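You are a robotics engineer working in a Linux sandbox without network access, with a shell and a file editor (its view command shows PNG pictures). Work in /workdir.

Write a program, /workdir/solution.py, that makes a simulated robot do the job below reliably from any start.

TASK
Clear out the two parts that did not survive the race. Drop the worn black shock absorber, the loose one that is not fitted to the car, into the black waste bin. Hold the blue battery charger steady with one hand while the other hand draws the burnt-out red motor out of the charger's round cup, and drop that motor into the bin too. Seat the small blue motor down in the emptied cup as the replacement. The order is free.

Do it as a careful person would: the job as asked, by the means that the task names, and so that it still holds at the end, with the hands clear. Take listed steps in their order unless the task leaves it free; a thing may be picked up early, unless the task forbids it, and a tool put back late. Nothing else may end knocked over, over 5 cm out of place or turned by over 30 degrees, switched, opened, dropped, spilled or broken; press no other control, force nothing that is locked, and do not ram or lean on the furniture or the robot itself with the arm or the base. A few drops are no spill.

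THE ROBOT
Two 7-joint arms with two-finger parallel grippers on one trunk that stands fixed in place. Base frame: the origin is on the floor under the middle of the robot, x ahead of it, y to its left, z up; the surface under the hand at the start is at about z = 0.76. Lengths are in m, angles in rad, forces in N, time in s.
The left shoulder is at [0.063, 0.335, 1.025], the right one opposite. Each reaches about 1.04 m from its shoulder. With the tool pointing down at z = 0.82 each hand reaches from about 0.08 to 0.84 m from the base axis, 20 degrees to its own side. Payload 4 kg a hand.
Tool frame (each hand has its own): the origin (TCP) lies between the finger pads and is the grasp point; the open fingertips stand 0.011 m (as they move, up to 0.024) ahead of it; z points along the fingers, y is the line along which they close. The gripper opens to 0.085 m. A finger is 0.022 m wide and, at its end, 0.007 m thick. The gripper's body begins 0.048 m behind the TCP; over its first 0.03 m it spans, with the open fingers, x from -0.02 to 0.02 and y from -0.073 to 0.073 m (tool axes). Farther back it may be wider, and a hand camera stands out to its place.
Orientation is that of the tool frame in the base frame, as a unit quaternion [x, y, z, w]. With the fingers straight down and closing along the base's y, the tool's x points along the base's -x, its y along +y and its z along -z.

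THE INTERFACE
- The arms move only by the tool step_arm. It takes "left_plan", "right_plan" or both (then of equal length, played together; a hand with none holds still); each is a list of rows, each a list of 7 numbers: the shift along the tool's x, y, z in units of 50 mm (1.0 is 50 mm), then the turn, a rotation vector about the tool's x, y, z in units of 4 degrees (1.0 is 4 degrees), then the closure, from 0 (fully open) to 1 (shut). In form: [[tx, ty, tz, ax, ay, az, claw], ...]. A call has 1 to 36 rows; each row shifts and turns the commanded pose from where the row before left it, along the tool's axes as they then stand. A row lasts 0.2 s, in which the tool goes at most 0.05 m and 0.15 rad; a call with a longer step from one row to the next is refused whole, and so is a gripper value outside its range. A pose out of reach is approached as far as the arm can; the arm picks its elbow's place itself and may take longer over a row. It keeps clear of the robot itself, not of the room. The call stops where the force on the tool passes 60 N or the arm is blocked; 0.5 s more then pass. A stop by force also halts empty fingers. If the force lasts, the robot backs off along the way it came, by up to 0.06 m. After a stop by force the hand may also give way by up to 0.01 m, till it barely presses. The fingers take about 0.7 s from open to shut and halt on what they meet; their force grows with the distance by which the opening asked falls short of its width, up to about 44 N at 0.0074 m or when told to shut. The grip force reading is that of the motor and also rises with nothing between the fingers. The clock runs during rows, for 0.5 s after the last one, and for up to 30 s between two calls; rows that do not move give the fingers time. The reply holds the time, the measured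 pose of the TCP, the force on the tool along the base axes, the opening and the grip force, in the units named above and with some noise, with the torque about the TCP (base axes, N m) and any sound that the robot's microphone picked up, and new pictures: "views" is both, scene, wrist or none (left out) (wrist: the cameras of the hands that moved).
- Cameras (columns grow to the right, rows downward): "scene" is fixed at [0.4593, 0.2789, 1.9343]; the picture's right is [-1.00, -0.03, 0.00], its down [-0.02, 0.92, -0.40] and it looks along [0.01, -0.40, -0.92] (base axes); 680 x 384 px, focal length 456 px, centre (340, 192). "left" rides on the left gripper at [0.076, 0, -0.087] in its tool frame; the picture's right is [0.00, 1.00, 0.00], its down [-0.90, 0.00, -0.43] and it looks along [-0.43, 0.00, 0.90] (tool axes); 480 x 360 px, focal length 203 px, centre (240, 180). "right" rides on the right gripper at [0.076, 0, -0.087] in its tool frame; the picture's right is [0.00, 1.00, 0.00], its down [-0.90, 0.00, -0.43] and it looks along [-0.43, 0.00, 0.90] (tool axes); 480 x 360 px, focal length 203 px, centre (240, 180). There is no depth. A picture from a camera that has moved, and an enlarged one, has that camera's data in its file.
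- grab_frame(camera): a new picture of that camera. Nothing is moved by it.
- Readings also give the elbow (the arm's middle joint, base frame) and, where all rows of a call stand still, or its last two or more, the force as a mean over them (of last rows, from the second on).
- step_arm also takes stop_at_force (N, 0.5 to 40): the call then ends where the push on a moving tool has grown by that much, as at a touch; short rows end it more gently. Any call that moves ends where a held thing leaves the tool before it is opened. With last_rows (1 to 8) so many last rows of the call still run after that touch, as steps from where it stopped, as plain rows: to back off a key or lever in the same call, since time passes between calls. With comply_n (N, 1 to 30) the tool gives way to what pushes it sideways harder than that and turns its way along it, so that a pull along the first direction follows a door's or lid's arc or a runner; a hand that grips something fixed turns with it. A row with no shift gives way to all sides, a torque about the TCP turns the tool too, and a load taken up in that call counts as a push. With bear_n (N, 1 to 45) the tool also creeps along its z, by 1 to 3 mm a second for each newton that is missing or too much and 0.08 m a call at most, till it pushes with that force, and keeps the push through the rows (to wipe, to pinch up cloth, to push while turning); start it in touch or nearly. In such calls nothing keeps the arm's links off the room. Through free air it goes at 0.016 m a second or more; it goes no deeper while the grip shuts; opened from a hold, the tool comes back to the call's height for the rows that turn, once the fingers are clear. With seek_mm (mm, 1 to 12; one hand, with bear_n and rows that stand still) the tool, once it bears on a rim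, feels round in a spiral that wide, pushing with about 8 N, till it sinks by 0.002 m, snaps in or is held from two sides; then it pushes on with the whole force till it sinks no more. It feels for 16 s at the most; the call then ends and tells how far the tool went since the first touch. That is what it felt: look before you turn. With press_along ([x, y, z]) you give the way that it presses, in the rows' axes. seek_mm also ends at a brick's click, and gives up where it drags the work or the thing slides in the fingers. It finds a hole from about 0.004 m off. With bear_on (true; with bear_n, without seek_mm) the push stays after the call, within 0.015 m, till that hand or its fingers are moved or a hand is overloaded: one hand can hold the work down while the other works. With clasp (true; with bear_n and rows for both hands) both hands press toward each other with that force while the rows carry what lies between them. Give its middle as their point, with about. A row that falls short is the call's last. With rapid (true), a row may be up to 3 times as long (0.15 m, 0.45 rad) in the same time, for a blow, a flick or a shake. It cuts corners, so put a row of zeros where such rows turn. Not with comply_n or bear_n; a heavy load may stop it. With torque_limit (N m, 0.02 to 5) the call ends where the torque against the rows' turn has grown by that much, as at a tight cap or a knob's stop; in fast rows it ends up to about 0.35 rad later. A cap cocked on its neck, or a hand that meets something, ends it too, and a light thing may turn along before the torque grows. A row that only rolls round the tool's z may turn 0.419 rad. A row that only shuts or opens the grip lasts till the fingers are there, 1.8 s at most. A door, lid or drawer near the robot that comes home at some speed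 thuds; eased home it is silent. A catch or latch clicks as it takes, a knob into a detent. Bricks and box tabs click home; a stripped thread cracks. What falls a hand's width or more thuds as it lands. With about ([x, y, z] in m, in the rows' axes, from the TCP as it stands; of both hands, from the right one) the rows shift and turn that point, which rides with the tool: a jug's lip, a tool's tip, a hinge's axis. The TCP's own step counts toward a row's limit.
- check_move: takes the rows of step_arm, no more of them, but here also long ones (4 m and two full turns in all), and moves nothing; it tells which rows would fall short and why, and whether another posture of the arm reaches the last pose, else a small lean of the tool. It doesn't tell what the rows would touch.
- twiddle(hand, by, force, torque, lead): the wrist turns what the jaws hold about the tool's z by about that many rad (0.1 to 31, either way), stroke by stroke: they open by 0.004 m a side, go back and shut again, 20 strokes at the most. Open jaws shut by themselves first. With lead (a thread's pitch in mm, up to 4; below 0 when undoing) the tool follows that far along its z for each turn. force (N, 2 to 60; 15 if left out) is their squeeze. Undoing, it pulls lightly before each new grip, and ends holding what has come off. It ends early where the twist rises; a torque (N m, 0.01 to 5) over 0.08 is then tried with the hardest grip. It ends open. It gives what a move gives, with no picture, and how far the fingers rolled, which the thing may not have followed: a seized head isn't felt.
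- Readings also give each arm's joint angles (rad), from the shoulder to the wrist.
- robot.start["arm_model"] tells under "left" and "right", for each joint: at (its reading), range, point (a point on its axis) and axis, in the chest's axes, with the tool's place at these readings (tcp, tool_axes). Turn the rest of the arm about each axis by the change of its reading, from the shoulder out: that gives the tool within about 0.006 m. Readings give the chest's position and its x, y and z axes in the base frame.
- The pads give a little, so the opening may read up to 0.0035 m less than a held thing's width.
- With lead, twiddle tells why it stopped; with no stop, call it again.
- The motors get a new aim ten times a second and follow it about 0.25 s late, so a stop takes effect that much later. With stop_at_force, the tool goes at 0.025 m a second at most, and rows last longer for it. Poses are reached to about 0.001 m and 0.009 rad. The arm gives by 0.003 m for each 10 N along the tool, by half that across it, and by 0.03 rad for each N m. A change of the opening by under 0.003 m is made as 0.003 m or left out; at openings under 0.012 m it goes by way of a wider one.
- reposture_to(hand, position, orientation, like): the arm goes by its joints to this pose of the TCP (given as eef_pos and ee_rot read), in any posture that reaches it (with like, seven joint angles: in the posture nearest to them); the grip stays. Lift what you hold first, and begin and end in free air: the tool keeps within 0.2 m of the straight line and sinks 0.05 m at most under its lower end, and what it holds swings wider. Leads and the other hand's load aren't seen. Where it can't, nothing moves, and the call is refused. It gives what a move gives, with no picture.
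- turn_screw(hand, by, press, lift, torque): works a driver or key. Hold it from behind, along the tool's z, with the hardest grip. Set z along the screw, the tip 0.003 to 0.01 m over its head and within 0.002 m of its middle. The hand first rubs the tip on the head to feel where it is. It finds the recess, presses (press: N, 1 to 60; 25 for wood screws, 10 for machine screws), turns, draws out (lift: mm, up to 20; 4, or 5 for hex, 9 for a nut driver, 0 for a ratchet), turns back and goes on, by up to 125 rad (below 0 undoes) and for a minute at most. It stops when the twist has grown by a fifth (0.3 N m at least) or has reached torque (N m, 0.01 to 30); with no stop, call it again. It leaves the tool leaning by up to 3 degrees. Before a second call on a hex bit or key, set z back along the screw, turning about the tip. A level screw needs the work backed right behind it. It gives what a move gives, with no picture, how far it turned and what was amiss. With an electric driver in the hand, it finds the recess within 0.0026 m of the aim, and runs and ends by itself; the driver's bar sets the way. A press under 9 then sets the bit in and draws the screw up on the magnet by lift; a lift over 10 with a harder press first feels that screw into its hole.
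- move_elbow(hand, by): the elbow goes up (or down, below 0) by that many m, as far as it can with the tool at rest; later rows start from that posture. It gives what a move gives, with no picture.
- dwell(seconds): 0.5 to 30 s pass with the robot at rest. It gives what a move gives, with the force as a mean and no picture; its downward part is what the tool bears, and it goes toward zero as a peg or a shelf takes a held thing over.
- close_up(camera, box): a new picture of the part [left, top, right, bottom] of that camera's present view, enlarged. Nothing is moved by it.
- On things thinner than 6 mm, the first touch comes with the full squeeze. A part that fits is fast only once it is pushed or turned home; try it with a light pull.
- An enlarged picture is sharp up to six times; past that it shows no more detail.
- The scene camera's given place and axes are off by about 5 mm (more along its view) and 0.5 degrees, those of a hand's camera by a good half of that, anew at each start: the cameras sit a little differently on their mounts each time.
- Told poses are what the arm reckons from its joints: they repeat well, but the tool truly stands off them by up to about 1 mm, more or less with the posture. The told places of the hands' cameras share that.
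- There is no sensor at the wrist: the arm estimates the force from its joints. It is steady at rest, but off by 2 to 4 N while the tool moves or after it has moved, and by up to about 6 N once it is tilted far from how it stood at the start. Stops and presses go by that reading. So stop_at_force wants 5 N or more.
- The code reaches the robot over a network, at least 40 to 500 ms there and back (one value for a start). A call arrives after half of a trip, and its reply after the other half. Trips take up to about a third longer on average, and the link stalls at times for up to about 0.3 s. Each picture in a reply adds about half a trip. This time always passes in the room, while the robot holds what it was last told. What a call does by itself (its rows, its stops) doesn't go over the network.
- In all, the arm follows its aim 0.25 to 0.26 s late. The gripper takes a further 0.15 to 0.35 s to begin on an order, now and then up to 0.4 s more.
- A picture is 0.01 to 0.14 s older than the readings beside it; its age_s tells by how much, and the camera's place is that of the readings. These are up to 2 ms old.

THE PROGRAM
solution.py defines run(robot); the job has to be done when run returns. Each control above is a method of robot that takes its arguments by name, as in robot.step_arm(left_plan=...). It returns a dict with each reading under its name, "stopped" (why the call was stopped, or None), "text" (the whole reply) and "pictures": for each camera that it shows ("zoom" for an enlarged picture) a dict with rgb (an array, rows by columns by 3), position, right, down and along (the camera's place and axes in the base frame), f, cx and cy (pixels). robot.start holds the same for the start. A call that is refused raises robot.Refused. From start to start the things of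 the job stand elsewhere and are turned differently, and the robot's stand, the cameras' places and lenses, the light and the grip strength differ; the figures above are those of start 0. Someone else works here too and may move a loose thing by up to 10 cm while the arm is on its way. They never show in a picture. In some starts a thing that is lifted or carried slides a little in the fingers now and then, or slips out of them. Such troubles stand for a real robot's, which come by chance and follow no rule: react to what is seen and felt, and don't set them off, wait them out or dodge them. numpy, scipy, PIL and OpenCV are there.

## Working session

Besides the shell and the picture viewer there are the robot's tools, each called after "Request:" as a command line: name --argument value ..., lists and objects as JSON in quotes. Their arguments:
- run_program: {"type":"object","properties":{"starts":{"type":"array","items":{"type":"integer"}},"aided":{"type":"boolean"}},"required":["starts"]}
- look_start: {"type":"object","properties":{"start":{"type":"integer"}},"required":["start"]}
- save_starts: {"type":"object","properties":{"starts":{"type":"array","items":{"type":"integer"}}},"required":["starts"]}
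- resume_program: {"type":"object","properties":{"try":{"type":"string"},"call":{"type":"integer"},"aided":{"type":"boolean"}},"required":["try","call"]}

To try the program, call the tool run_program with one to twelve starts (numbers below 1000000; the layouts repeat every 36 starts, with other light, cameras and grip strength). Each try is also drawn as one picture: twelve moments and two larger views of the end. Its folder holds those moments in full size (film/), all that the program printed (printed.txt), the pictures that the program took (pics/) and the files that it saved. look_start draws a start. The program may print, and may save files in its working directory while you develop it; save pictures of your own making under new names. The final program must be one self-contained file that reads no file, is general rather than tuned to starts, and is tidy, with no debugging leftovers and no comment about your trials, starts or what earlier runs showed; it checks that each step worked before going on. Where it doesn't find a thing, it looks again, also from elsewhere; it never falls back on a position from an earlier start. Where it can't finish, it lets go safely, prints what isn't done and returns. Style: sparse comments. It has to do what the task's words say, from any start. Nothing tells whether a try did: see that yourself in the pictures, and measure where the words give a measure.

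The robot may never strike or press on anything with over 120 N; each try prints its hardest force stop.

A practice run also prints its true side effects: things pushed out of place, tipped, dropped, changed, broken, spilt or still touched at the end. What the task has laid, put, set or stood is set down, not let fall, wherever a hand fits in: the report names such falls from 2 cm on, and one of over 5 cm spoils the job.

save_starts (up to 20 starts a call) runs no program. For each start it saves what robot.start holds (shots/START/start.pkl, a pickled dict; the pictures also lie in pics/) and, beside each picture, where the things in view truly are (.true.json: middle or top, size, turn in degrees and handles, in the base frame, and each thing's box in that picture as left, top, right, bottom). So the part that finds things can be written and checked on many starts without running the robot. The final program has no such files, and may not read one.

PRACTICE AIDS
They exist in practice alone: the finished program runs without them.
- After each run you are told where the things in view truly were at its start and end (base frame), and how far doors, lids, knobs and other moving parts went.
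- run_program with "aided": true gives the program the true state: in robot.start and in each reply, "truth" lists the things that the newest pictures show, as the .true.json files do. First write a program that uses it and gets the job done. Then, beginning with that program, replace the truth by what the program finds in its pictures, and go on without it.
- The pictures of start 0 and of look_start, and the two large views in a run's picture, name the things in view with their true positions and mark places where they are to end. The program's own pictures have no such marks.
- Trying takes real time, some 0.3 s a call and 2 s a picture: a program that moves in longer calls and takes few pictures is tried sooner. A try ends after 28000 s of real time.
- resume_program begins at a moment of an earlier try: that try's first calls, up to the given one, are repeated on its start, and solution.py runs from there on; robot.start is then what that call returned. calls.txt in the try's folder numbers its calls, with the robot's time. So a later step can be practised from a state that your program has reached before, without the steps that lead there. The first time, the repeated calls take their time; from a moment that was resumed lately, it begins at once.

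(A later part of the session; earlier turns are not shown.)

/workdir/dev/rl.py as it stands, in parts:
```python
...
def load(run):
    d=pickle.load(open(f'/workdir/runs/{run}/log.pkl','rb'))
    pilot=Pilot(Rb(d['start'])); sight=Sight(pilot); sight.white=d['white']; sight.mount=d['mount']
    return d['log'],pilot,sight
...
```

Request:
run_program --starts '[828002,834233,840464,846695,852926,859157,865388,871619,877850,884081,890312,896543]'

```text
start 828002: the program ran to its end; ended at 187 s after 94 calls; force stops 0; side effects: none; picture: runs/079_start828002/film.png
truly, at the start (base frame, m): shock absorber middle [0.834, -0.028, 0.781], turned -90.0 degrees; waste bin middle [0.317, -0.235, 0.895], turned -164.0 degrees; battery charger middle [0.464, 0.124, 0.79], turned -157.0 degrees; electric motor middle [0.405, 0.123, 0.829], turned -157.0 degrees; electric motor middle [0.877, 0.17, 0.8], turned -43.0 degrees; charger motor cup top [0.405, 0.123, 0.802], turned -157.0 degrees; charger start key middle [0.438, 0.173, 0.802], slid to -0.0 (shut 0.0, open 0.002); charger mode dial middle [0.484, 0.191, 0.81], turned to 0.0 degrees (shut 0.0, open 120.0)
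truly, at the end (base frame, m): waste bin middle [0.317, -0.235, 0.895], turned -164.0 degrees; battery charger middle [0.464, 0.124, 0.79], turned -157.0 degrees; electric motor middle [0.405, 0.123, 0.829], turned -107.0 degrees; spray bottle trigger middle [0.835, -0.472, 0.985], turned to -0.0 degrees (shut 0.0, open 20.0); oil bottle cap middle [0.755, -0.48, 0.863], turned -90.0 degrees; upper washers drawer middle [0.93, 0.369, 1.008], slid to 0.0 (shut 0.0, open 0.125); measuring cup middle [0.67, -0.475, 0.79], turned -90.0 degrees; battery pack middle [0.575, -0.51, 0.771], turned -87.0 degrees; shock oil bottle middle [0.755, -0.48, 0.814], turned -90.0 degrees; battery pack middle [0.505, -0.52, 0.771], turned -94.0 degrees
truly, parts that move: charger start key slides from 0 (shut) to 2 (open) mm: -0 at the start, -0 to -0 on the way, -0 at the end; charger mode dial turns from 0 (shut) to 120 (open) degrees: 0 at the start, 0 to 0 on the way, 0 at the end; motor shaft turns from 0 (shut) to 360 (open) degrees: -0 at the start, -0.2 to -0 on the way, -0 at the end; front right car wheel turns from 0 (shut) to 360 (open) degrees: -0 at the start, -0 to -0 on the way, -0 at the end; front suspension arm turns from 0 (shut) to 6 (open) degrees: -0 at the start, -0 to -0 on the way, -0 at the end; motor shaft turns from 0 (shut) to 360 (open) degrees: 0 at the start, 0 to 0 on the way, 0 at the end; motor shaft turns from 0 (shut) to 360 (open) degrees: -0 at the start, -0 to -0 on the way, -0 at the end; front left car wheel turns from 0 (shut) to 360 (open) degrees: -0 at the start, -0 to -0 on the way, -0 at the end
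Done: the shock absorber and the red motor are in the bin, and the blue motor is in the cup.

start 834233: the program ran to its end; ended at 289 s after 115 calls; force stops 0; side effects: none; picture: runs/079_start834233/film.png
truly, at the start (base frame, m): shock absorber middle [0.834, -0.178, 0.781], turned -90.0 degrees; waste bin middle [0.324, -0.306, 0.895], turned 156.0 degrees; battery charger middle [0.601, -0.013, 0.79], turned 131.0 degrees; electric motor middle [0.582, 0.043, 0.829], turned 131.0 degrees; electric motor middle [0.961, 0.116, 0.8], turned 144.0 degrees; charger motor cup top [0.582, 0.043, 0.802], turned 131.0 degrees
truly, at the end (base frame, m): shock absorber middle [0.311, -0.359, 0.772], turned 155.0 degrees; waste bin middle [0.314, -0.299, 0.895], turned 156.0 degrees; battery charger middle [0.601, -0.013, 0.79], turned 131.0 degrees; electric motor middle [0.3, -0.304, 0.782], turned 57.0 degrees; electric motor middle [0.583, 0.041, 0.829], turned 79.0 degrees; charger motor cup top [0.582, 0.043, 0.802], turned 131.0 degrees; upper wheel nuts drawer middle [0.93, 0.316, 1.008], slid to 0.0 (shut 0.0, open 0.125); drive pins drawer middle [0.93, 0.413, 1.008], slid to 0.0 (shut 0.0, open 0.125); upper washers drawer middle [0.93, 0.219, 1.008], slid to 0.0 (shut 0.0, open 0.125); upper screws drawer middle [0.93, 0.51, 1.008], slid to 0.0 (shut 0.0, open 0.125); lower wheel nuts drawer middle [0.93, 0.316, 0.935], slid to 0.0 (shut 0.0, open 0.125); shocks drawer middle [0.93, 0.413, 0.935], slid to 0.0 (shut 0.0, open 0.125); lower washers drawer middle [0.93, 0.219, 0.935], slid to 0.0 (shut 0.0, open 0.125); sponge middle [0.59, 0.28, 0.776]; battery pack middle [0.668, 0.27, 0.771], turned -82.0 degrees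; lower screws drawer middle [0.93, 0.51, 0.935], slid to 0.0 (shut 0.0, open 0.125)
truly, parts that move: charger mode dial turns from 0 (shut) to 120 (open) degrees: 0 at the start, 0 to 0 on the way, 0 at the end; lower washers drawer slides from 0 (shut) to 125 (open) mm: 0 at the start, 0 to 0 on the way, 0 at the end; motor shaft turns from 0 (shut) to 360 (open) degrees: -0 at the start, -0.4 to -0 on the way, 0 at the end; charger start key slides from 0 (shut) to 2 (open) mm: -0 at the start, -0 to -0 on the way, -0 at the end; upper washers drawer slides from 0 (shut) to 125 (open) mm: 0 at the start, 0 to 0 on the way, 0 at the end; front right car wheel turns from 0 (shut) to 360 (open) degrees: -0 at the start, -0 to -0 on the way, -0 at the end; upper bearings drawer slides from 0 (shut) to 125 (open) mm: 0 at the start, 0 to 0 on the way, 0 at the end; right steering hub turns from -18 (shut) to 18 (open) degrees: -0 at the start, -0 to -0 on the way, -0 at the end
Done: the shock absorber and the red motor are in the bin, and the blue motor is in the cup.

start 840464: the program ran to its end; ended at 256 s after 136 calls; force stops 0; side effects: none; picture: runs/079_start840464/film.png
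truly, at the start (base frame, m): shock absorber middle [0.516, 0.028, 0.781], turned 90.0 degrees; waste bin middle [0.947, 0.228, 0.895], turned -104.0 degrees; battery charger middle [0.749, -0.161, 0.79], turned 135.0 degrees; electric motor middle [0.726, -0.106, 0.829], turned 135.0 degrees; electric motor middle [0.408, -0.275, 0.8], turned 28.0 degrees; charger motor cup top [0.726, -0.106, 0.802], turned 135.0 degrees; upper washers drawer middle [0.42, -0.369, 1.008], slid to 0.0 (shut 0.0, open 0.125); lower washers drawer middle [0.42, -0.369, 0.935], slid to 0.0 (shut 0.0, open 0.125); upper wheel nuts drawer middle [0.42, -0.466, 1.008], slid to 0.0 (shut 0.0, open 0.125); hex driver middle [0.363, -0.139, 0.849], turned 86.0 degrees; hex driver middle [0.365, -0.119, 0.849], turned 86.0 degrees; hex driver middle [0.367, -0.098, 0.849], turned 86.0 degrees; hex driver middle [0.368, -0.078, 0.849], turned 86.0 degrees; hex driver middle [0.37, -0.058, 0.849], turned 86.0 degrees; hex driver middle [0.373, -0.017, 0.849], turned 86.0 degrees; hex driver middle [0.371, -0.037, 0.849], turned 86.0 degrees
truly, at the end (base frame, m): shock absorber middle [0.989, 0.255, 0.772], turned -128.0 degrees; waste bin middle [0.946, 0.225, 0.895], turned -103.0 degrees; battery charger middle [0.749, -0.161, 0.79], turned 135.0 degrees; electric motor middle [0.891, 0.189, 0.791], turned 143.0 degrees; electric motor middle [0.726, -0.107, 0.829], turned 88.0 degrees; charger motor cup top [0.726, -0.106, 0.802], turned 135.0 degrees; upper washers drawer middle [0.42, -0.369, 1.008], slid to 0.0 (shut 0.0, open 0.125)
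truly, parts that move: upper washers drawer slides from 0 (shut) to 125 (open) mm: 0 at the start, 0 to 0 on the way, 0 at the end; lower washers drawer slides from 0 (shut) to 125 (open) mm: 0 at the start, 0 to 0 on the way, 0 at the end; upper wheel nuts drawer slides from 0 (shut) to 125 (open) mm: 0 at the start, 0 to 0 on the way, 0 at the end; charger mode dial turns from 0 (shut) to 120 (open) degrees: 0 at the start, 0 to 0 on the way, 0 at the end; upper bearings drawer slides from 0 (shut) to 125 (open) mm: 0 at the start, 0 to 0 on the way, 0 at the end; motor shaft turns from 0 (shut) to 360 (open) degrees: -0 at the start, -4.3 to -0 on the way, 0 at the end; charger start key slides from 0 (shut) to 2 (open) mm: -0 at the start, -0 to -0 on the way, -0 at the end; front right car wheel turns from 0 (shut) to 360 (open) degrees: -0 at the start, -0 to -0 on the way, -0 at the end
Done: the shock absorber and the red motor are in the bin, and the blue motor is in the cup.

start 846695: the program ran to its end; ended at 222 s after 120 calls; force stops 0; side effects: none; picture: runs/079_start846695/film.png
truly, at the start (base frame, m): shock absorber middle [0.884, -0.078, 0.781], turned -90.0 degrees; waste bin middle [0.393, -0.214, 0.895], turned 35.0 degrees; battery charger middle [0.593, 0.116, 0.79], turned -50.0 degrees; electric motor middle [0.611, 0.06, 0.829], turned -50.0 degrees; electric motor middle [0.86, 0.194, 0.8], turned -19.0 degrees; charger motor cup top [0.611, 0.06, 0.802], turned -50.0 degrees
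truly, at the end (base frame, m): shock absorber middle [0.375, -0.221, 0.771], turned -152.0 degrees; waste bin middle [0.395, -0.215, 0.895], turned 35.0 degrees; battery charger middle [0.593, 0.116, 0.79], turned -50.0 degrees; electric motor middle [0.611, 0.061, 0.829], turned -24.0 degrees; charger motor cup top [0.611, 0.06, 0.802], turned -50.0 degrees; motor shaft middle [0.611, 0.061, 0.836], turned to 0.0 degrees (shut 0.0, open 360.0); charger mode dial middle [0.523, 0.116, 0.81], turned to 0.0 degrees (shut 0.0, open 120.0); charger start key middle [0.554, 0.077, 0.802], slid to -0.0 (shut 0.0, open 0.002); front right car wheel middle [0.706, -0.177, 0.793], turned to -0.0 degrees (shut 0.0, open 360.0); right steering hub middle [0.709, -0.193, 0.792], turned to -0.0 degrees (shut -18.0, open 18.0); front suspension arm middle [0.701, -0.212, 0.782], turned to -0.0 degrees (shut 0.0, open 6.0); aerial nut middle [0.803, -0.258, 0.823], turned -90.0 degrees
truly, parts that move: lower washers drawer slides from 0 (shut) to 125 (open) mm: 0 at the start, 0 to 0 on the way, 0 at the end; upper washers drawer slides from 0 (shut) to 125 (open) mm: 0 at the start, 0 to 0 on the way, 0 at the end; upper bearings drawer slides from 0 (shut) to 125 (open) mm: 0 at the start, 0 to 0 on the way, 0 at the end; lower bearings drawer slides from 0 (shut) to 125 (open) mm: 0 at the start, 0 to 0 on the way, 0 at the end; motor shaft turns from 0 (shut) to 360 (open) degrees: -0 at the start, -0 to 0.9 on the way, 0 at the end; charger mode dial turns from 0 (shut) to 120 (open) degrees: 0 at the start, 0 to 0 on the way, 0 at the end; charger start key slides from 0 (shut) to 2 (open) mm: -0 at the start, -0 to -0 on the way, -0 at the end; motor shaft turns from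 0 (shut) to 360 (open) degrees: -0 at the start, -0 to -0 on the way, -0 at the end
Done: the shock absorber and the red motor are in the bin, and the blue motor is in the cup.

start 852926: the program ran to its end; ended at 180 s after 101 calls; force stops 0; side effects: none; picture: runs/079_start852926/film.png
truly, at the start (base frame, m): shock absorber middle [0.834, -0.128, 0.781], turned -90.0 degrees; waste bin middle [0.318, -0.157, 0.895], turned -116.0 degrees; battery charger middle [0.475, 0.121, 0.79], turned -95.0 degrees; electric motor middle [0.448, 0.068, 0.829], turned -95.0 degrees; electric motor middle [0.815, 0.158, 0.8], turned 116.0 degrees; charger motor cup top [0.448, 0.068, 0.802], turned -95.0 degrees; charger mode dial middle [0.426, 0.171, 0.81], turned to 0.0 degrees (shut 0.0, open 120.0); charger start key middle [0.42, 0.121, 0.802], slid to -0.0 (shut 0.0, open 0.002)
truly, at the end (base frame, m): shock absorber middle [0.303, -0.222, 0.772], turned 57.0 degrees; waste bin middle [0.32, -0.16, 0.895], turned -116.0 degrees; battery charger middle [0.475, 0.121, 0.79], turned -95.0 degrees; electric motor middle [0.449, 0.069, 0.829], turned 117.0 degrees; charger motor cup top [0.448, 0.068, 0.802], turned -95.0 degrees; motor shaft middle [0.449, 0.069, 0.836], turned to 0.0 degrees (shut 0.0, open 360.0); upper washers drawer middle [0.93, 0.269, 1.008], slid to 0.0 (shut 0.0, open 0.125); front right car wheel middle [0.656, -0.227, 0.793], turned to -0.0 degrees (shut 0.0, open 360.0); charger mode dial middle [0.426, 0.171, 0.81], turned to 0.0 degrees (shut 0.0, open 120.0); charger plug middle [0.559, -0.005, 0.781], turned -89.0 degrees; charger start key middle [0.42, 0.121, 0.802], slid to -0.0 (shut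 0.0, open 0.002); front suspension arm middle [0.651, -0.262, 0.782], turned to -0.0 degrees (shut 0.0, open 6.0)
truly, parts that move: charger mode dial turns from 0 (shut) to 120 (open) degrees: 0 at the start, 0 to 0 on the way, 0 at the end; charger start key slides from 0 (shut) to 2 (open) mm: -0 at the start, -0 to -0 on the way, -0 at the end; lower washers drawer slides from 0 (shut) to 125 (open) mm: 0 at the start, 0 to 0 on the way, 0 at the end; upper washers drawer slides from 0 (shut) to 125 (open) mm: 0 at the start, 0 to 0 on the way, 0 at the end; upper bearings drawer slides from 0 (shut) to 125 (open) mm: 0 at the start, 0 to 0 on the way, 0 at the end; lower bearings drawer slides from 0 (shut) to 125 (open) mm: 0 at the start, 0 to 0 on the way, 0 at the end; lower wheel nuts drawer slides from 0 (shut) to 125 (open) mm: 0 at the start, 0 to 0 on the way, 0 at the end; motor shaft turns from 0 (shut) to 360 (open) degrees: 0 at the start, 0 to 10.8 on the way, 0 at the end
Done: the shock absorber and the red motor are in the bin, and the blue motor is in the cup.

start 859157: the program ran to its end; ended at 196 s after 101 calls; force stops 0; side effects: none; picture: runs/079_start859157/film.png
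truly, at the start (base frame, m): shock absorber middle [0.516, 0.128, 0.781], turned 90.0 degrees; waste bin middle [0.957, 0.159, 0.895], turned -30.0 degrees; battery charger middle [0.7, -0.08, 0.79], turned 90.0 degrees; electric motor middle [0.722, -0.025, 0.829], turned 90.0 degrees; electric motor middle [0.369, -0.178, 0.8], turned -167.0 degrees; charger motor cup top [0.722, -0.025, 0.802], turned 90.0 degrees; upper washers drawer middle [0.42, -0.269, 1.008], slid to 0.0 (shut 0.0, open 0.125); upper wheel nuts drawer middle [0.42, -0.366, 1.008], slid to 0.0 (shut 0.0, open 0.125); lower washers drawer middle [0.42, -0.269, 0.935], slid to 0.0 (shut 0.0, open 0.125); lower wheel nuts drawer middle [0.42, -0.366, 0.935], slid to 0.0 (shut 0.0, open 0.125); upper bearings drawer middle [0.42, -0.269, 0.862], slid to 0.0 (shut 0.0, open 0.125); drive pins drawer middle [0.42, -0.463, 1.008], slid to 0.0 (shut 0.0, open 0.125); hex driver middle [0.373, 0.083, 0.849], turned 85.0 degrees; hex driver middle [0.371, 0.062, 0.849], turned 85.0 degrees; hex driver middle [0.363, -0.039, 0.849], turned 85.0 degrees; hex driver middle [0.37, 0.042, 0.849], turned 85.0 degrees
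truly, at the end (base frame, m): shock absorber middle [0.979, 0.194, 0.771], turned -150.0 degrees; waste bin middle [0.958, 0.155, 0.895], turned -30.0 degrees; battery charger middle [0.7, -0.08, 0.79], turned 90.0 degrees; electric motor middle [0.96, 0.117, 0.782], turned 156.0 degrees; electric motor middle [0.722, -0.027, 0.829], turned -116.0 degrees; charger motor cup top [0.722, -0.025, 0.802], turned 90.0 degrees; upper washers drawer middle [0.42, -0.269, 1.008], slid to 0.0 (shut 0.0, open 0.125); upper wheel nuts drawer middle [0.42, -0.366, 1.008], slid to 0.0 (shut 0.0, open 0.125)
truly, parts that move: upper washers drawer slides from 0 (shut) to 125 (open) mm: 0 at the start, 0 to 0 on the way, 0 at the end; upper wheel nuts drawer slides from 0 (shut) to 125 (open) mm: 0 at the start, 0 to 0 on the way, 0 at the end; lower washers drawer slides from 0 (shut) to 125 (open) mm: 0 at the start, 0 to 0 on the way, 0 at the end; lower wheel nuts drawer slides from 0 (shut) to 125 (open) mm: 0 at the start, 0 to 0 on the way, 0 at the end; upper bearings drawer slides from 0 (shut) to 125 (open) mm: 0 at the start, 0 to 0 on the way, 0 at the end; drive pins drawer slides from 0 (shut) to 125 (open) mm: 0 at the start, 0 to 0 on the way, 0 at the end; motor shaft turns from 0 (shut) to 360 (open) degrees: 0 at the start, 0 to 7.7 on the way, -0 at the end; charger mode dial turns from 0 (shut) to 120 (open) degrees: 0 at the start, 0 to 0 on the way, 0 at the end
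Done: the shock absorber and the red motor are in the bin, and the blue motor is in the cup.

start 865388: the program ran to its end; ended at 280 s after 131 calls; force stops 0; side effects: none; picture: runs/079_start865388/film.png
truly, at the start (base frame, m): shock absorber middle [0.834, -0.128, 0.781], turned -90.0 degrees; waste bin middle [0.407, -0.223, 0.895], turned -116.0 degrees; battery charger middle [0.514, 0.046, 0.79], turned -180.0 degrees; electric motor middle [0.459, 0.068, 0.829], turned -180.0 degrees; electric motor middle [0.948, 0.14, 0.8], turned -78.0 degrees; charger motor cup top [0.459, 0.068, 0.802], turned -180.0 degrees
truly, at the end (base frame, m): shock absorber middle [0.448, -0.266, 0.772], turned 95.0 degrees; waste bin middle [0.407, -0.223, 0.895], turned -116.0 degrees; battery charger middle [0.514, 0.046, 0.79], turned -180.0 degrees; electric motor middle [0.37, -0.184, 0.782], turned -142.0 degrees; electric motor middle [0.461, 0.068, 0.829], turned -58.0 degrees; charger motor cup top [0.459, 0.068, 0.802], turned -180.0 degrees; charger mode dial middle [0.559, 0.1, 0.81], turned to 0.0 degrees (shut 0.0, open 120.0); motor shaft middle [0.461, 0.068, 0.836], turned to -0.0 degrees (shut 0.0, open 360.0); charger start key middle [0.509, 0.101, 0.802], slid to -0.0 (shut 0.0, open 0.002); upper washers drawer middle [0.93, 0.269, 1.008], slid to 0.0 (shut 0.0, open 0.125); charger plug middle [0.479, -0.098, 0.781], turned -91.0 degrees; battery charger cord middle [0.459, -0.093, 0.783]; lower washers drawer middle [0.93, 0.269, 0.935], slid to 0.0 (shut 0.0, open 0.125)
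truly, parts that move: lower washers drawer slides from 0 (shut) to 125 (open) mm: 0 at the start, 0 to 0 on the way, 0 at the end; motor shaft turns from 0 (shut) to 360 (open) degrees: -0 at the start, -0 to -0 on the way, -0 at the end; charger mode dial turns from 0 (shut) to 120 (open) degrees: 0 at the start, 0 to 0 on the way, 0 at the end; charger start key slides from 0 (shut) to 2 (open) mm: -0 at the start, -0 to -0 on the way, -0 at the end; motor shaft turns from 0 (shut) to 360 (open) degrees: 0 at the start, 0 to 0 on the way, 0 at the end; motor shaft turns from 0 (shut) to 360 (open) degrees: -0 at the start, -0 to -0 on the way, -0 at the end; front right car wheel turns from 0 (shut) to 360 (open) degrees: -0 at the start, -0 to -0 on the way, -0 at the end; right steering hub turns from -18 (shut) to 18 (open) degrees: -0 at the start, -0 to -0 on the way, -0 at the end
Done: the shock absorber and the red motor are in the bin, and the blue motor is in the cup.

start 871619: the program ran to its end; ended at 189 s after 103 calls; force stops 0; side effects: none; picture: runs/079_start871619/film.png
truly, at the start (base frame, m): shock absorber middle [0.884, -0.128, 0.781], turned -90.0 degrees; waste bin middle [0.369, -0.281, 0.895], turned 20.0 degrees; battery charger middle [0.6, 0.036, 0.79], turned -107.0 degrees; electric motor middle [0.563, -0.01, 0.829], turned -107.0 degrees; electric motor middle [0.857, 0.106, 0.8], turned 171.0 degrees; charger motor cup top [0.563, -0.01, 0.802], turned -107.0 degrees
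truly, at the end (base frame, m): shock absorber middle [0.315, -0.271, 0.772], turned 91.0 degrees; waste bin middle [0.369, -0.282, 0.895], turned 20.0 degrees; battery charger middle [0.6, 0.036, 0.79], turned -107.0 degrees; electric motor middle [0.368, -0.328, 0.782], turned 172.0 degrees; electric motor middle [0.563, -0.011, 0.829], turned 175.0 degrees; charger motor cup top [0.563, -0.01, 0.802], turned -107.0 degrees; motor shaft middle [0.563, -0.011, 0.836], turned to -0.0 degrees (shut 0.0, open 360.0); charger mode dial middle [0.562, 0.095, 0.81], turned to 0.0 degrees (shut 0.0, open 120.0); charger start key middle [0.546, 0.047, 0.802], slid to -0.0 (shut 0.0, open 0.002); front right car wheel middle [0.706, -0.227, 0.793], turned to -0.0 degrees (shut 0.0, open 360.0); front suspension arm middle [0.701, -0.262, 0.782], turned to -0.0 degrees (shut 0.0, open 6.0); battery charger cord middle [0.75, -0.031, 0.796]
truly, parts that move: front right car wheel turns from 0 (shut) to 360 (open) degrees: -0 at the start, -0 to -0 on the way, -0 at the end; charger mode dial turns from 0 (shut) to 120 (open) degrees: 0 at the start, 0 to 0 on the way, 0 at the end; charger start key slides from 0 (shut) to 2 (open) mm: -0 at the start, -0 to -0 on the way, -0 at the end; motor shaft turns from 0 (shut) to 360 (open) degrees: -0 at the start, -2.5 to -0 on the way, -0 at the end; motor shaft turns from 0 (shut) to 360 (open) degrees: 0 at the start, 0 to 0 on the way, 0 at the end; motor shaft turns from 0 (shut) to 360 (open) degrees: -0 at the start, -0 to -0 on the way, -0 at the end; right steering hub turns from -18 (shut) to 18 (open) degrees: -0 at the start, -0 to -0 on the way, -0 at the end; front suspension arm turns from 0 (shut) to 6 (open) degrees: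 -0 at the start, -0 to -0 on the way, -0 at the end
Done: the shock absorber and the red motor are in the bin, and the blue motor is in the cup.

start 877850: the program ran to its end; ended at 299 s after 147 calls; force stops 0; side effects: none; picture: runs/079_start877850/film.png
truly, at the start (base frame, m): shock absorber middle [0.834, -0.028, 0.781], turned -90.0 degrees; waste bin middle [0.423, -0.206, 0.895], turned 95.0 degrees; battery charger middle [0.45, 0.201, 0.79], turned 126.0 degrees; electric motor middle [0.436, 0.258, 0.829], turned 126.0 degrees; electric motor middle [0.966, 0.23, 0.8], turned 64.0 degrees; charger motor cup top [0.436, 0.258, 0.802], turned 126.0 degrees; charger plug middle [0.35, 0.131, 0.78], turned -113.0 degrees
truly, at the end (base frame, m): waste bin middle [0.423, -0.205, 0.895], turned 95.0 degrees; battery charger middle [0.45, 0.201, 0.79], turned 126.0 degrees; electric motor middle [0.437, 0.257, 0.829], turned 99.0 degrees; charger motor cup top [0.436, 0.259, 0.802], turned 126.0 degrees; charger mode dial middle [0.521, 0.196, 0.81], turned to 0.0 degrees (shut 0.0, open 120.0); spray bottle trigger middle [0.835, -0.472, 0.985], turned to -0.0 degrees (shut 0.0, open 20.0); motor shaft middle [0.437, 0.257, 0.836], turned to -0.0 degrees (shut 0.0, open 360.0); charger start key middle [0.492, 0.237, 0.802], slid to -0.0 (shut 0.0, open 0.002)
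truly, parts that move: charger mode dial turns from 0 (shut) to 120 (open) degrees: 0 at the start, 0 to 0 on the way, 0 at the end; charger start key slides from 0 (shut) to 2 (open) mm: -0 at the start, -0 to -0 on the way, -0 at the end; front right car wheel turns from 0 (shut) to 360 (open) degrees: -0 at the start, -0 to -0 on the way, -0 at the end; motor shaft turns from 0 (shut) to 360 (open) degrees: 0 at the start, -0.2 to 0 on the way, -0 at the end; upper washers drawer slides from 0 (shut) to 125 (open) mm: 0 at the start, 0 to 0 on the way, 0 at the end; upper bearings drawer slides from 0 (shut) to 125 (open) mm: 0 at the start, 0 to 0 on the way, 0 at the end; upper wheel nuts drawer slides from 0 (shut) to 125 (open) mm: 0 at the start, 0 to 0 on the way, 0 at the end; drive pins drawer slides from 0 (shut) to 125 (open) mm: 0 at the start, 0 to 0 on the way, 0 at the end
Done: the shock absorber and the red motor are in the bin, and the blue motor is in the cup.

start 884081: the program ran to its end; ended at 292 s after 149 calls; force stops 0; side effects: none; picture: runs/079_start884081/film.png
truly, at the start (base frame, m): shock absorber middle [0.834, 0.322, 0.781], turned -90.0 degrees; waste bin middle [0.292, 0.123, 0.895], turned 23.0 degrees; battery charger middle [0.625, 0.47, 0.79], turned 159.0 degrees; electric motor middle [0.581, 0.51, 0.829], turned 159.0 degrees; electric motor middle [0.987, 0.623, 0.8], turned -31.0 degrees; charger motor cup top [0.581, 0.51, 0.802], turned 159.0 degrees
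truly, at the end (base frame, m): waste bin middle [0.292, 0.122, 0.895], turned 23.0 degrees; battery charger middle [0.625, 0.467, 0.79], turned 158.0 degrees; electric motor middle [0.268, 0.137, 0.782], turned 7.0 degrees; electric motor middle [0.583, 0.507, 0.829], turned -14.0 degrees; charger motor cup top [0.583, 0.508, 0.802], turned 158.0 degrees; spray bottle trigger middle [0.835, -0.122, 0.985], turned to -0.0 degrees (shut 0.0, open 20.0); oil bottle cap middle [0.755, -0.13, 0.863], turned -90.0 degrees; measuring cup middle [0.67, -0.125, 0.79], turned -90.0 degrees; battery pack middle [0.575, -0.16, 0.771], turned -87.0 degrees; shock oil bottle middle [0.755, -0.13, 0.814], turned -90.0 degrees; battery pack middle [0.505, -0.17, 0.771], turned -94.0 degrees; spray bottle middle [0.872, -0.122, 0.895], turned 0.0 degrees
truly, parts that move: charger mode dial turns from 0 (shut) to 120 (open) degrees: 0 at the start, 0 to 0 on the way, 0 at the end; front right car wheel turns from 0 (shut) to 360 (open) degrees: -0 at the start, -0 to -0 on the way, -0 at the end; front suspension arm turns from 0 (shut) to 6 (open) degrees: -0 at the start, -0 to -0 on the way, -0 at the end; charger start key slides from 0 (shut) to 2 (open) mm: -0 at the start, -0 to -0 on the way, -0 at the end; motor shaft turns from 0 (shut) to 360 (open) degrees: -0 at the start, -0 to -0 on the way, 0 at the end; front suspension arm turns from 0 (shut) to 6 (open) degrees: -0 at the start, -0 to -0 on the way, -0 at the end; front left car wheel turns from 0 (shut) to 360 (open) degrees: -0 at the start, -0 to -0 on the way, -0 at the end; left steering hub turns from -18 (shut) to 18 (open) degrees: -0 at the start, -0 to -0 on the way, -0 at the end
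Done: the shock absorber and the red motor are in the bin, and the blue motor is in the cup.

start 890312: the program ran to its end; ended at 400 s after 200 calls; force stops 0; side effects: motor is still touched; picture: runs/079_start890312/film.png
truly, at the start (base frame, m): shock absorber middle [0.834, -0.078, 0.781], turned -90.0 degrees; waste bin middle [0.345, -0.193, 0.895], turned -141.0 degrees; battery charger middle [0.483, 0.11, 0.79], turned -118.0 degrees; electric motor middle [0.438, 0.072, 0.829], turned -118.0 degrees; electric motor middle [0.902, 0.189, 0.8], turned -168.0 degrees; charger motor cup top [0.438, 0.072, 0.802], turned -118.0 degrees; charger mode dial middle [0.456, 0.175, 0.81], turned to 0.0 degrees (shut 0.0, open 120.0); charger start key middle [0.432, 0.131, 0.802], slid to -0.0 (shut 0.0, open 0.002)
truly, at the end (base frame, m): waste bin middle [0.345, -0.193, 0.895], turned -141.0 degrees; battery charger middle [0.483, 0.11, 0.79], turned -118.0 degrees; electric motor middle [0.438, 0.073, 0.829], turned -170.0 degrees; charger motor cup top [0.438, 0.072, 0.802], turned -118.0 degrees; spray bottle trigger middle [0.835, -0.522, 0.985], turned to -0.0 degrees (shut 0.0, open 20.0); oil bottle cap middle [0.755, -0.53, 0.863], turned -90.0 degrees; measuring cup middle [0.67, -0.525, 0.79], turned -90.0 degrees; shock oil bottle middle [0.755, -0.53, 0.814], turned -90.0 degrees; battery pack middle [0.575, -0.56, 0.771], turned -87.0 degrees; battery pack middle [0.505, -0.57, 0.771], turned -94.0 degrees; spray bottle middle [0.872, -0.522, 0.895], turned 0.0 degrees
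truly, parts that move: charger mode dial turns from 0 (shut) to 120 (open) degrees: 0 at the start, 0 to 0 on the way, 0 at the end; charger start key slides from 0 (shut) to 2 (open) mm: -0 at the start, -0 to -0 on the way, -0 at the end; motor shaft turns from 0 (shut) to 360 (open) degrees: 0 at the start, 0 to 0.3 on the way, 0 at the end; front right car wheel turns from 0 (shut) to 360 (open) degrees: -0 at the start, -0 to -0 on the way, -0 at the end; motor shaft turns from 0 (shut) to 360 (open) degrees: 0 at the start, 0 to 0 on the way, 0 at the end; motor shaft turns from 0 (shut) to 360 (open) degrees: 0 at the start, 0 to 0 on the way, 0 at the end; front suspension arm turns from 0 (shut) to 6 (open) degrees: -0 at the start, -0 to -0 on the way, -0 at the end; upper washers drawer slides from 0 (shut) to 125 (open) mm: 0 at the start, 0 to 0 on the way, 0 at the end
Not done: the red motor is not in the bin (the red motor is nowhere to be seen).

start 896543: the program ran to its end; ended at 248 s after 126 calls; force stops 0; side effects: none; picture: runs/079_start896543/film.png
truly, at the start (base frame, m): shock absorber middle [0.934, -0.078, 0.781], turned -90.0 degrees; waste bin middle [0.466, -0.209, 0.895], turned -72.0 degrees; battery charger middle [0.665, 0.076, 0.79], turned 8.0 degrees; electric motor middle [0.723, 0.062, 0.829], turned 8.0 degrees; electric motor middle [0.998, 0.159, 0.8], turned -22.0 degrees; charger motor cup top [0.723, 0.061, 0.802], turned 8.0 degrees
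truly, at the end (base frame, m): shock absorber middle [0.466, -0.205, 0.771], turned -34.0 degrees; waste bin middle [0.465, -0.21, 0.895], turned -72.0 degrees; battery charger middle [0.665, 0.076, 0.79], turned 8.0 degrees; electric motor middle [0.425, -0.247, 0.782], turned -49.0 degrees; electric motor middle [0.722, 0.06, 0.829], turned -22.0 degrees; charger motor cup top [0.723, 0.061, 0.802], turned 8.0 degrees; sponge middle [0.69, 0.38, 0.776]; paint brush middle [0.6, 0.39, 0.768], turned -90.0 degrees
truly, parts that move: charger start key slides from 0 (shut) to 2 (open) mm: -0 at the start, -0 to -0 on the way, -0 at the end; motor shaft turns from 0 (shut) to 360 (open) degrees: -0 at the start, -0 to -0 on the way, -0 at the end; motor shaft turns from 0 (shut) to 360 (open) degrees: -0 at the start, -0 to -0 on the way, -0 at the end; motor shaft turns from 0 (shut) to 360 (open) degrees: 0 at the start, 0 to 0 on the way, 0 at the end; upper washers drawer slides from 0 (shut) to 125 (open) mm: 0 at the start, 0 to 0 on the way, 0 at the end; lower washers drawer slides from 0 (shut) to 125 (open) mm: 0 at the start, 0 to 0 on the way, 0 at the end; upper bearings drawer slides from 0 (shut) to 125 (open) mm: 0 at the start, 0 to 0 on the way, 0 at the end; upper wheel nuts drawer slides from 0 (shut) to 125 (open) mm: 0 at the start, 0 to 0 on the way, 0 at the end
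Done: the shock absorber and the red motor are in the bin, and the blue motor is in the cup.
```

View /workdir/runs/079_start890312/film.png

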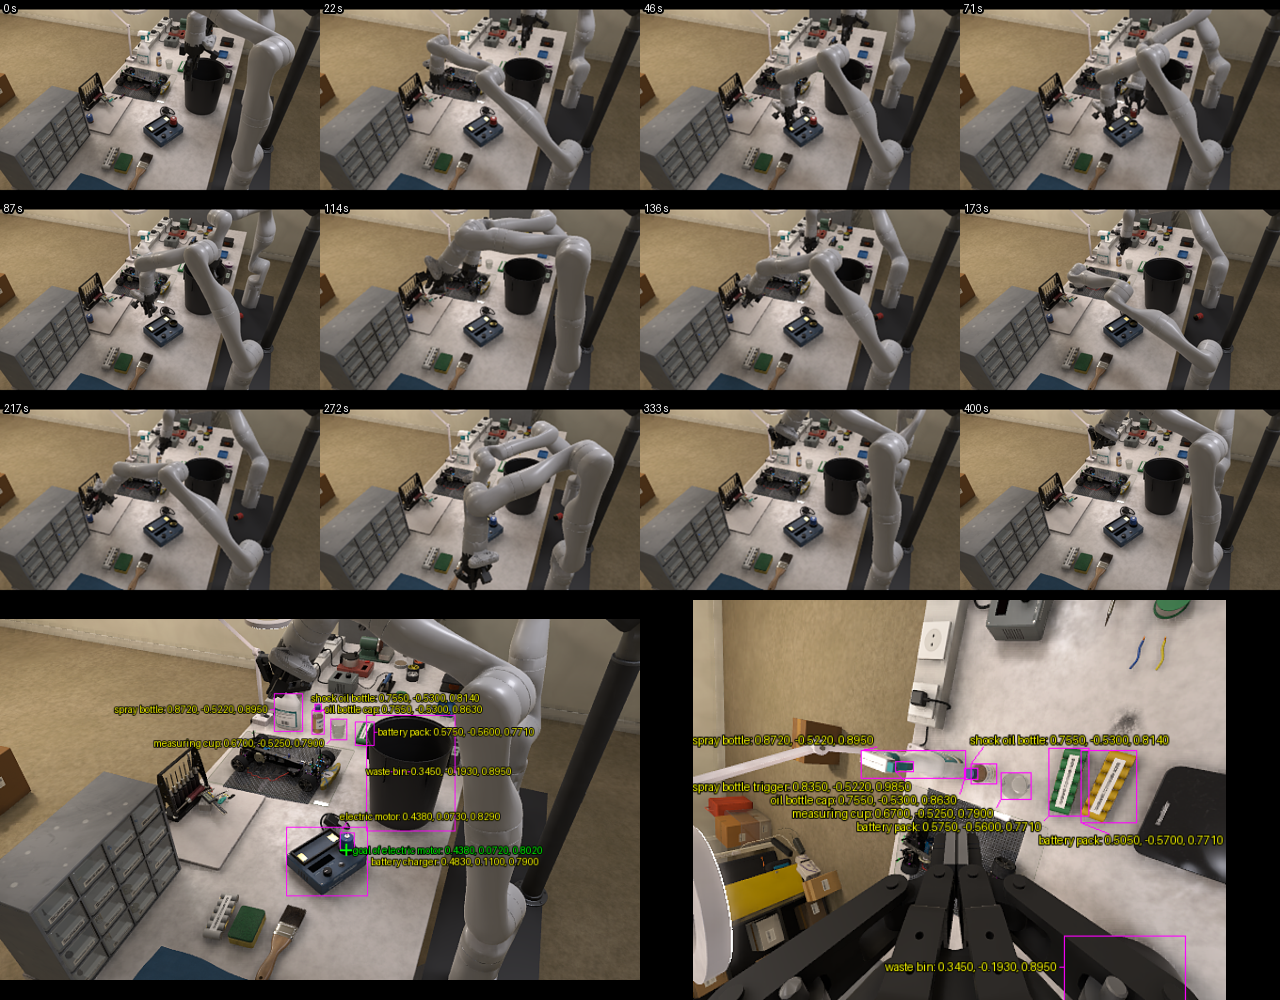

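```bash
cd /workdir/runs; head -75 079_start890312/calls.txt | paste - - - | column -t; ls 079_start890312/pics/*.png | xargs -n1 basename | tr '\n' ' '; for d in 079_*; do echo $d $(grep -c dwell $d/calls.txt); done; cat ../dev/binviews.py
```

```text
000_left.png 000_right.png 000_scene.png 001_scene.png 002_left.png 003_right.png 008_left.png 009_zoom.png 014_left.png 015_zoom.png 021_left.png 022_zoom.png 025_left.png 027_left.png 038_right.png 039_zoom.png 041_right.png 044_right.png 053_scene.png 058_scene.png 060_right.png 063_right.png 065_right.png 070_right.png 073_right.png 075_right.png 079_right.png 082_right.png 085_left.png 088_left.png 090_left.png 094_right.png 096_left.png 097_zoom.png 104_left.png 105_zoom.png 109_left.png 112_left.png 116_scene.png 120_left.png 126_left.png 133_left.png 134_zoom.png 137_left.png 139_left.png 145_left.png 146_zoom.png 147_zoom.png 152_left.png 153_zoom.png 154_zoom.png 155_scene.png 159_left.png 161_left.png 163_left.png 167_right.png 169_right.png 175_right.png 180_right.png 182_right.png 185_left.png 188_right.png 191_left.png 194_right.png 195_scene.png 198_right.png 201_right.png 204_right.png 208_right.png 210_right.png 215_right.png 218_right.png 220_right.png 224_left.png 226_right.png 229_left.png 232_right.png 079_start828002 0
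079_start834233 0
079_start840464 1
079_start846695 1
079_start852926 0
079_start859157 0
079_start865388 1
079_start871619 0
079_start877850 2
079_start884081 2
079_start890312 1
079_start896543 1
"""Per run: the hand's picture after the last drop (brightened, middle part)."""
import sys, glob, json, os, numpy as np
from PIL import Image, ImageDraw
if os.path.exists(sys.argv[1]): os.remove(sys.argv[1])
tiles=[]
for d in sys.argv[2:]:
    fs=[f for f in sorted(glob.glob(d+'/pics/*.png')) if 'zoom' not in f and 'scene' not in f][4:]
    z=lambda f:json.load(open(f[:-3]+'json'))['position'][2]
    over=[f for f in fs if z(f)>1.08 and (np.asarray(Image.open(f).convert('L'))[150:200,170:310]<75).mean()>0.5] or fs
    im=Image.open(over[-1]).convert('RGB').point(lambda v:int(255*(v/255)**0.5)).crop((130,70,350,290)).resize((260,260),Image.LANCZOS)
    ImageDraw.Draw(im).text((3,3),d.split('start')[-1]+' '+over[-1].split('/')[-1],fill=(255,255,0)); tiles.append(im)
W=min(6,len(tiles))
sheet=Image.new('RGB',(W*260,(len(tiles)+W-1)//W*260))
for i,im in enumerate(tiles): sheet.paste(im,(i%W*260,i//W*260))
sheet.save(sys.argv[1])bash: column: command not found
```

```bash
cd /workdir/runs; sed -n 30,56p 079_start890312/calls.txt | paste - - -; python - <<'E'
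from PIL import Image
import json
d='079_start890312/'
fs=['film/03_71s.png','film/04_87s.png','film/07_173s.png','pics/053_scene.png','pics/058_scene.png','pics/060_right.png']
import os
print(os.listdir(d+'film'))
ims=[Image.open(d+f).convert('RGB') for f in fs]
print([i.size for i in ims])
S=Image.new('RGB',(1360,384*3))
for k,i in enumerate(ims): S.paste(i,((k%2)*680,(k//2)*384))
S.save('/workdir/v/a.png')
for f in ['044_right','060_right','063_right']:
    print(f,json.load(open(d+'pics/'+f+'.json'))['position'])
E
```

```text
30 59.1 s close_up	31 61.9 s step_arm	32 62.2 s grab_frame
33 64.5 s step_arm	34 64.7 s grab_frame	35 67.2 s step_arm
36 69.3 s step_arm	37 71.5 s step_arm	38 73.5 s step_arm
39 75.1 s step_arm	40 76.9 s step_arm	41 77.2 s grab_frame
42 82.0 s step_arm	43 83.5 s step_arm	44 86.3 s dwell
45 86.5 s grab_frame	46 88.8 s reposture_to	47 89.1 s grab_frame
48 91.5 s reposture_to	49 91.8 s grab_frame	50 95.0 s reposture_to
51 95.3 s grab_frame	52 100.3 s reposture_to	53 103.0 s reposture_to
54 105.0 s reposture_to	55 105.3 s grab_frame	56 108.0 s reposture_to
['04_87s.png', '08_217s.png', '02_46s.png', '05_114s.png', '11_400s.png', '09_272s.png', '07_173s.png', '00_0s.png', '10_333s.png', '03_71s.png', '06_136s.png', '01_22s.png']
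[(640, 400), (640, 400), (640, 400), (680, 384), (680, 384), (480, 360)]
044_right [0.438, 0.0971, 0.9949]
060_right [0.3242, 0.0618, 1.0574]
063_right [0.3316, 0.114, 1.0621]
```

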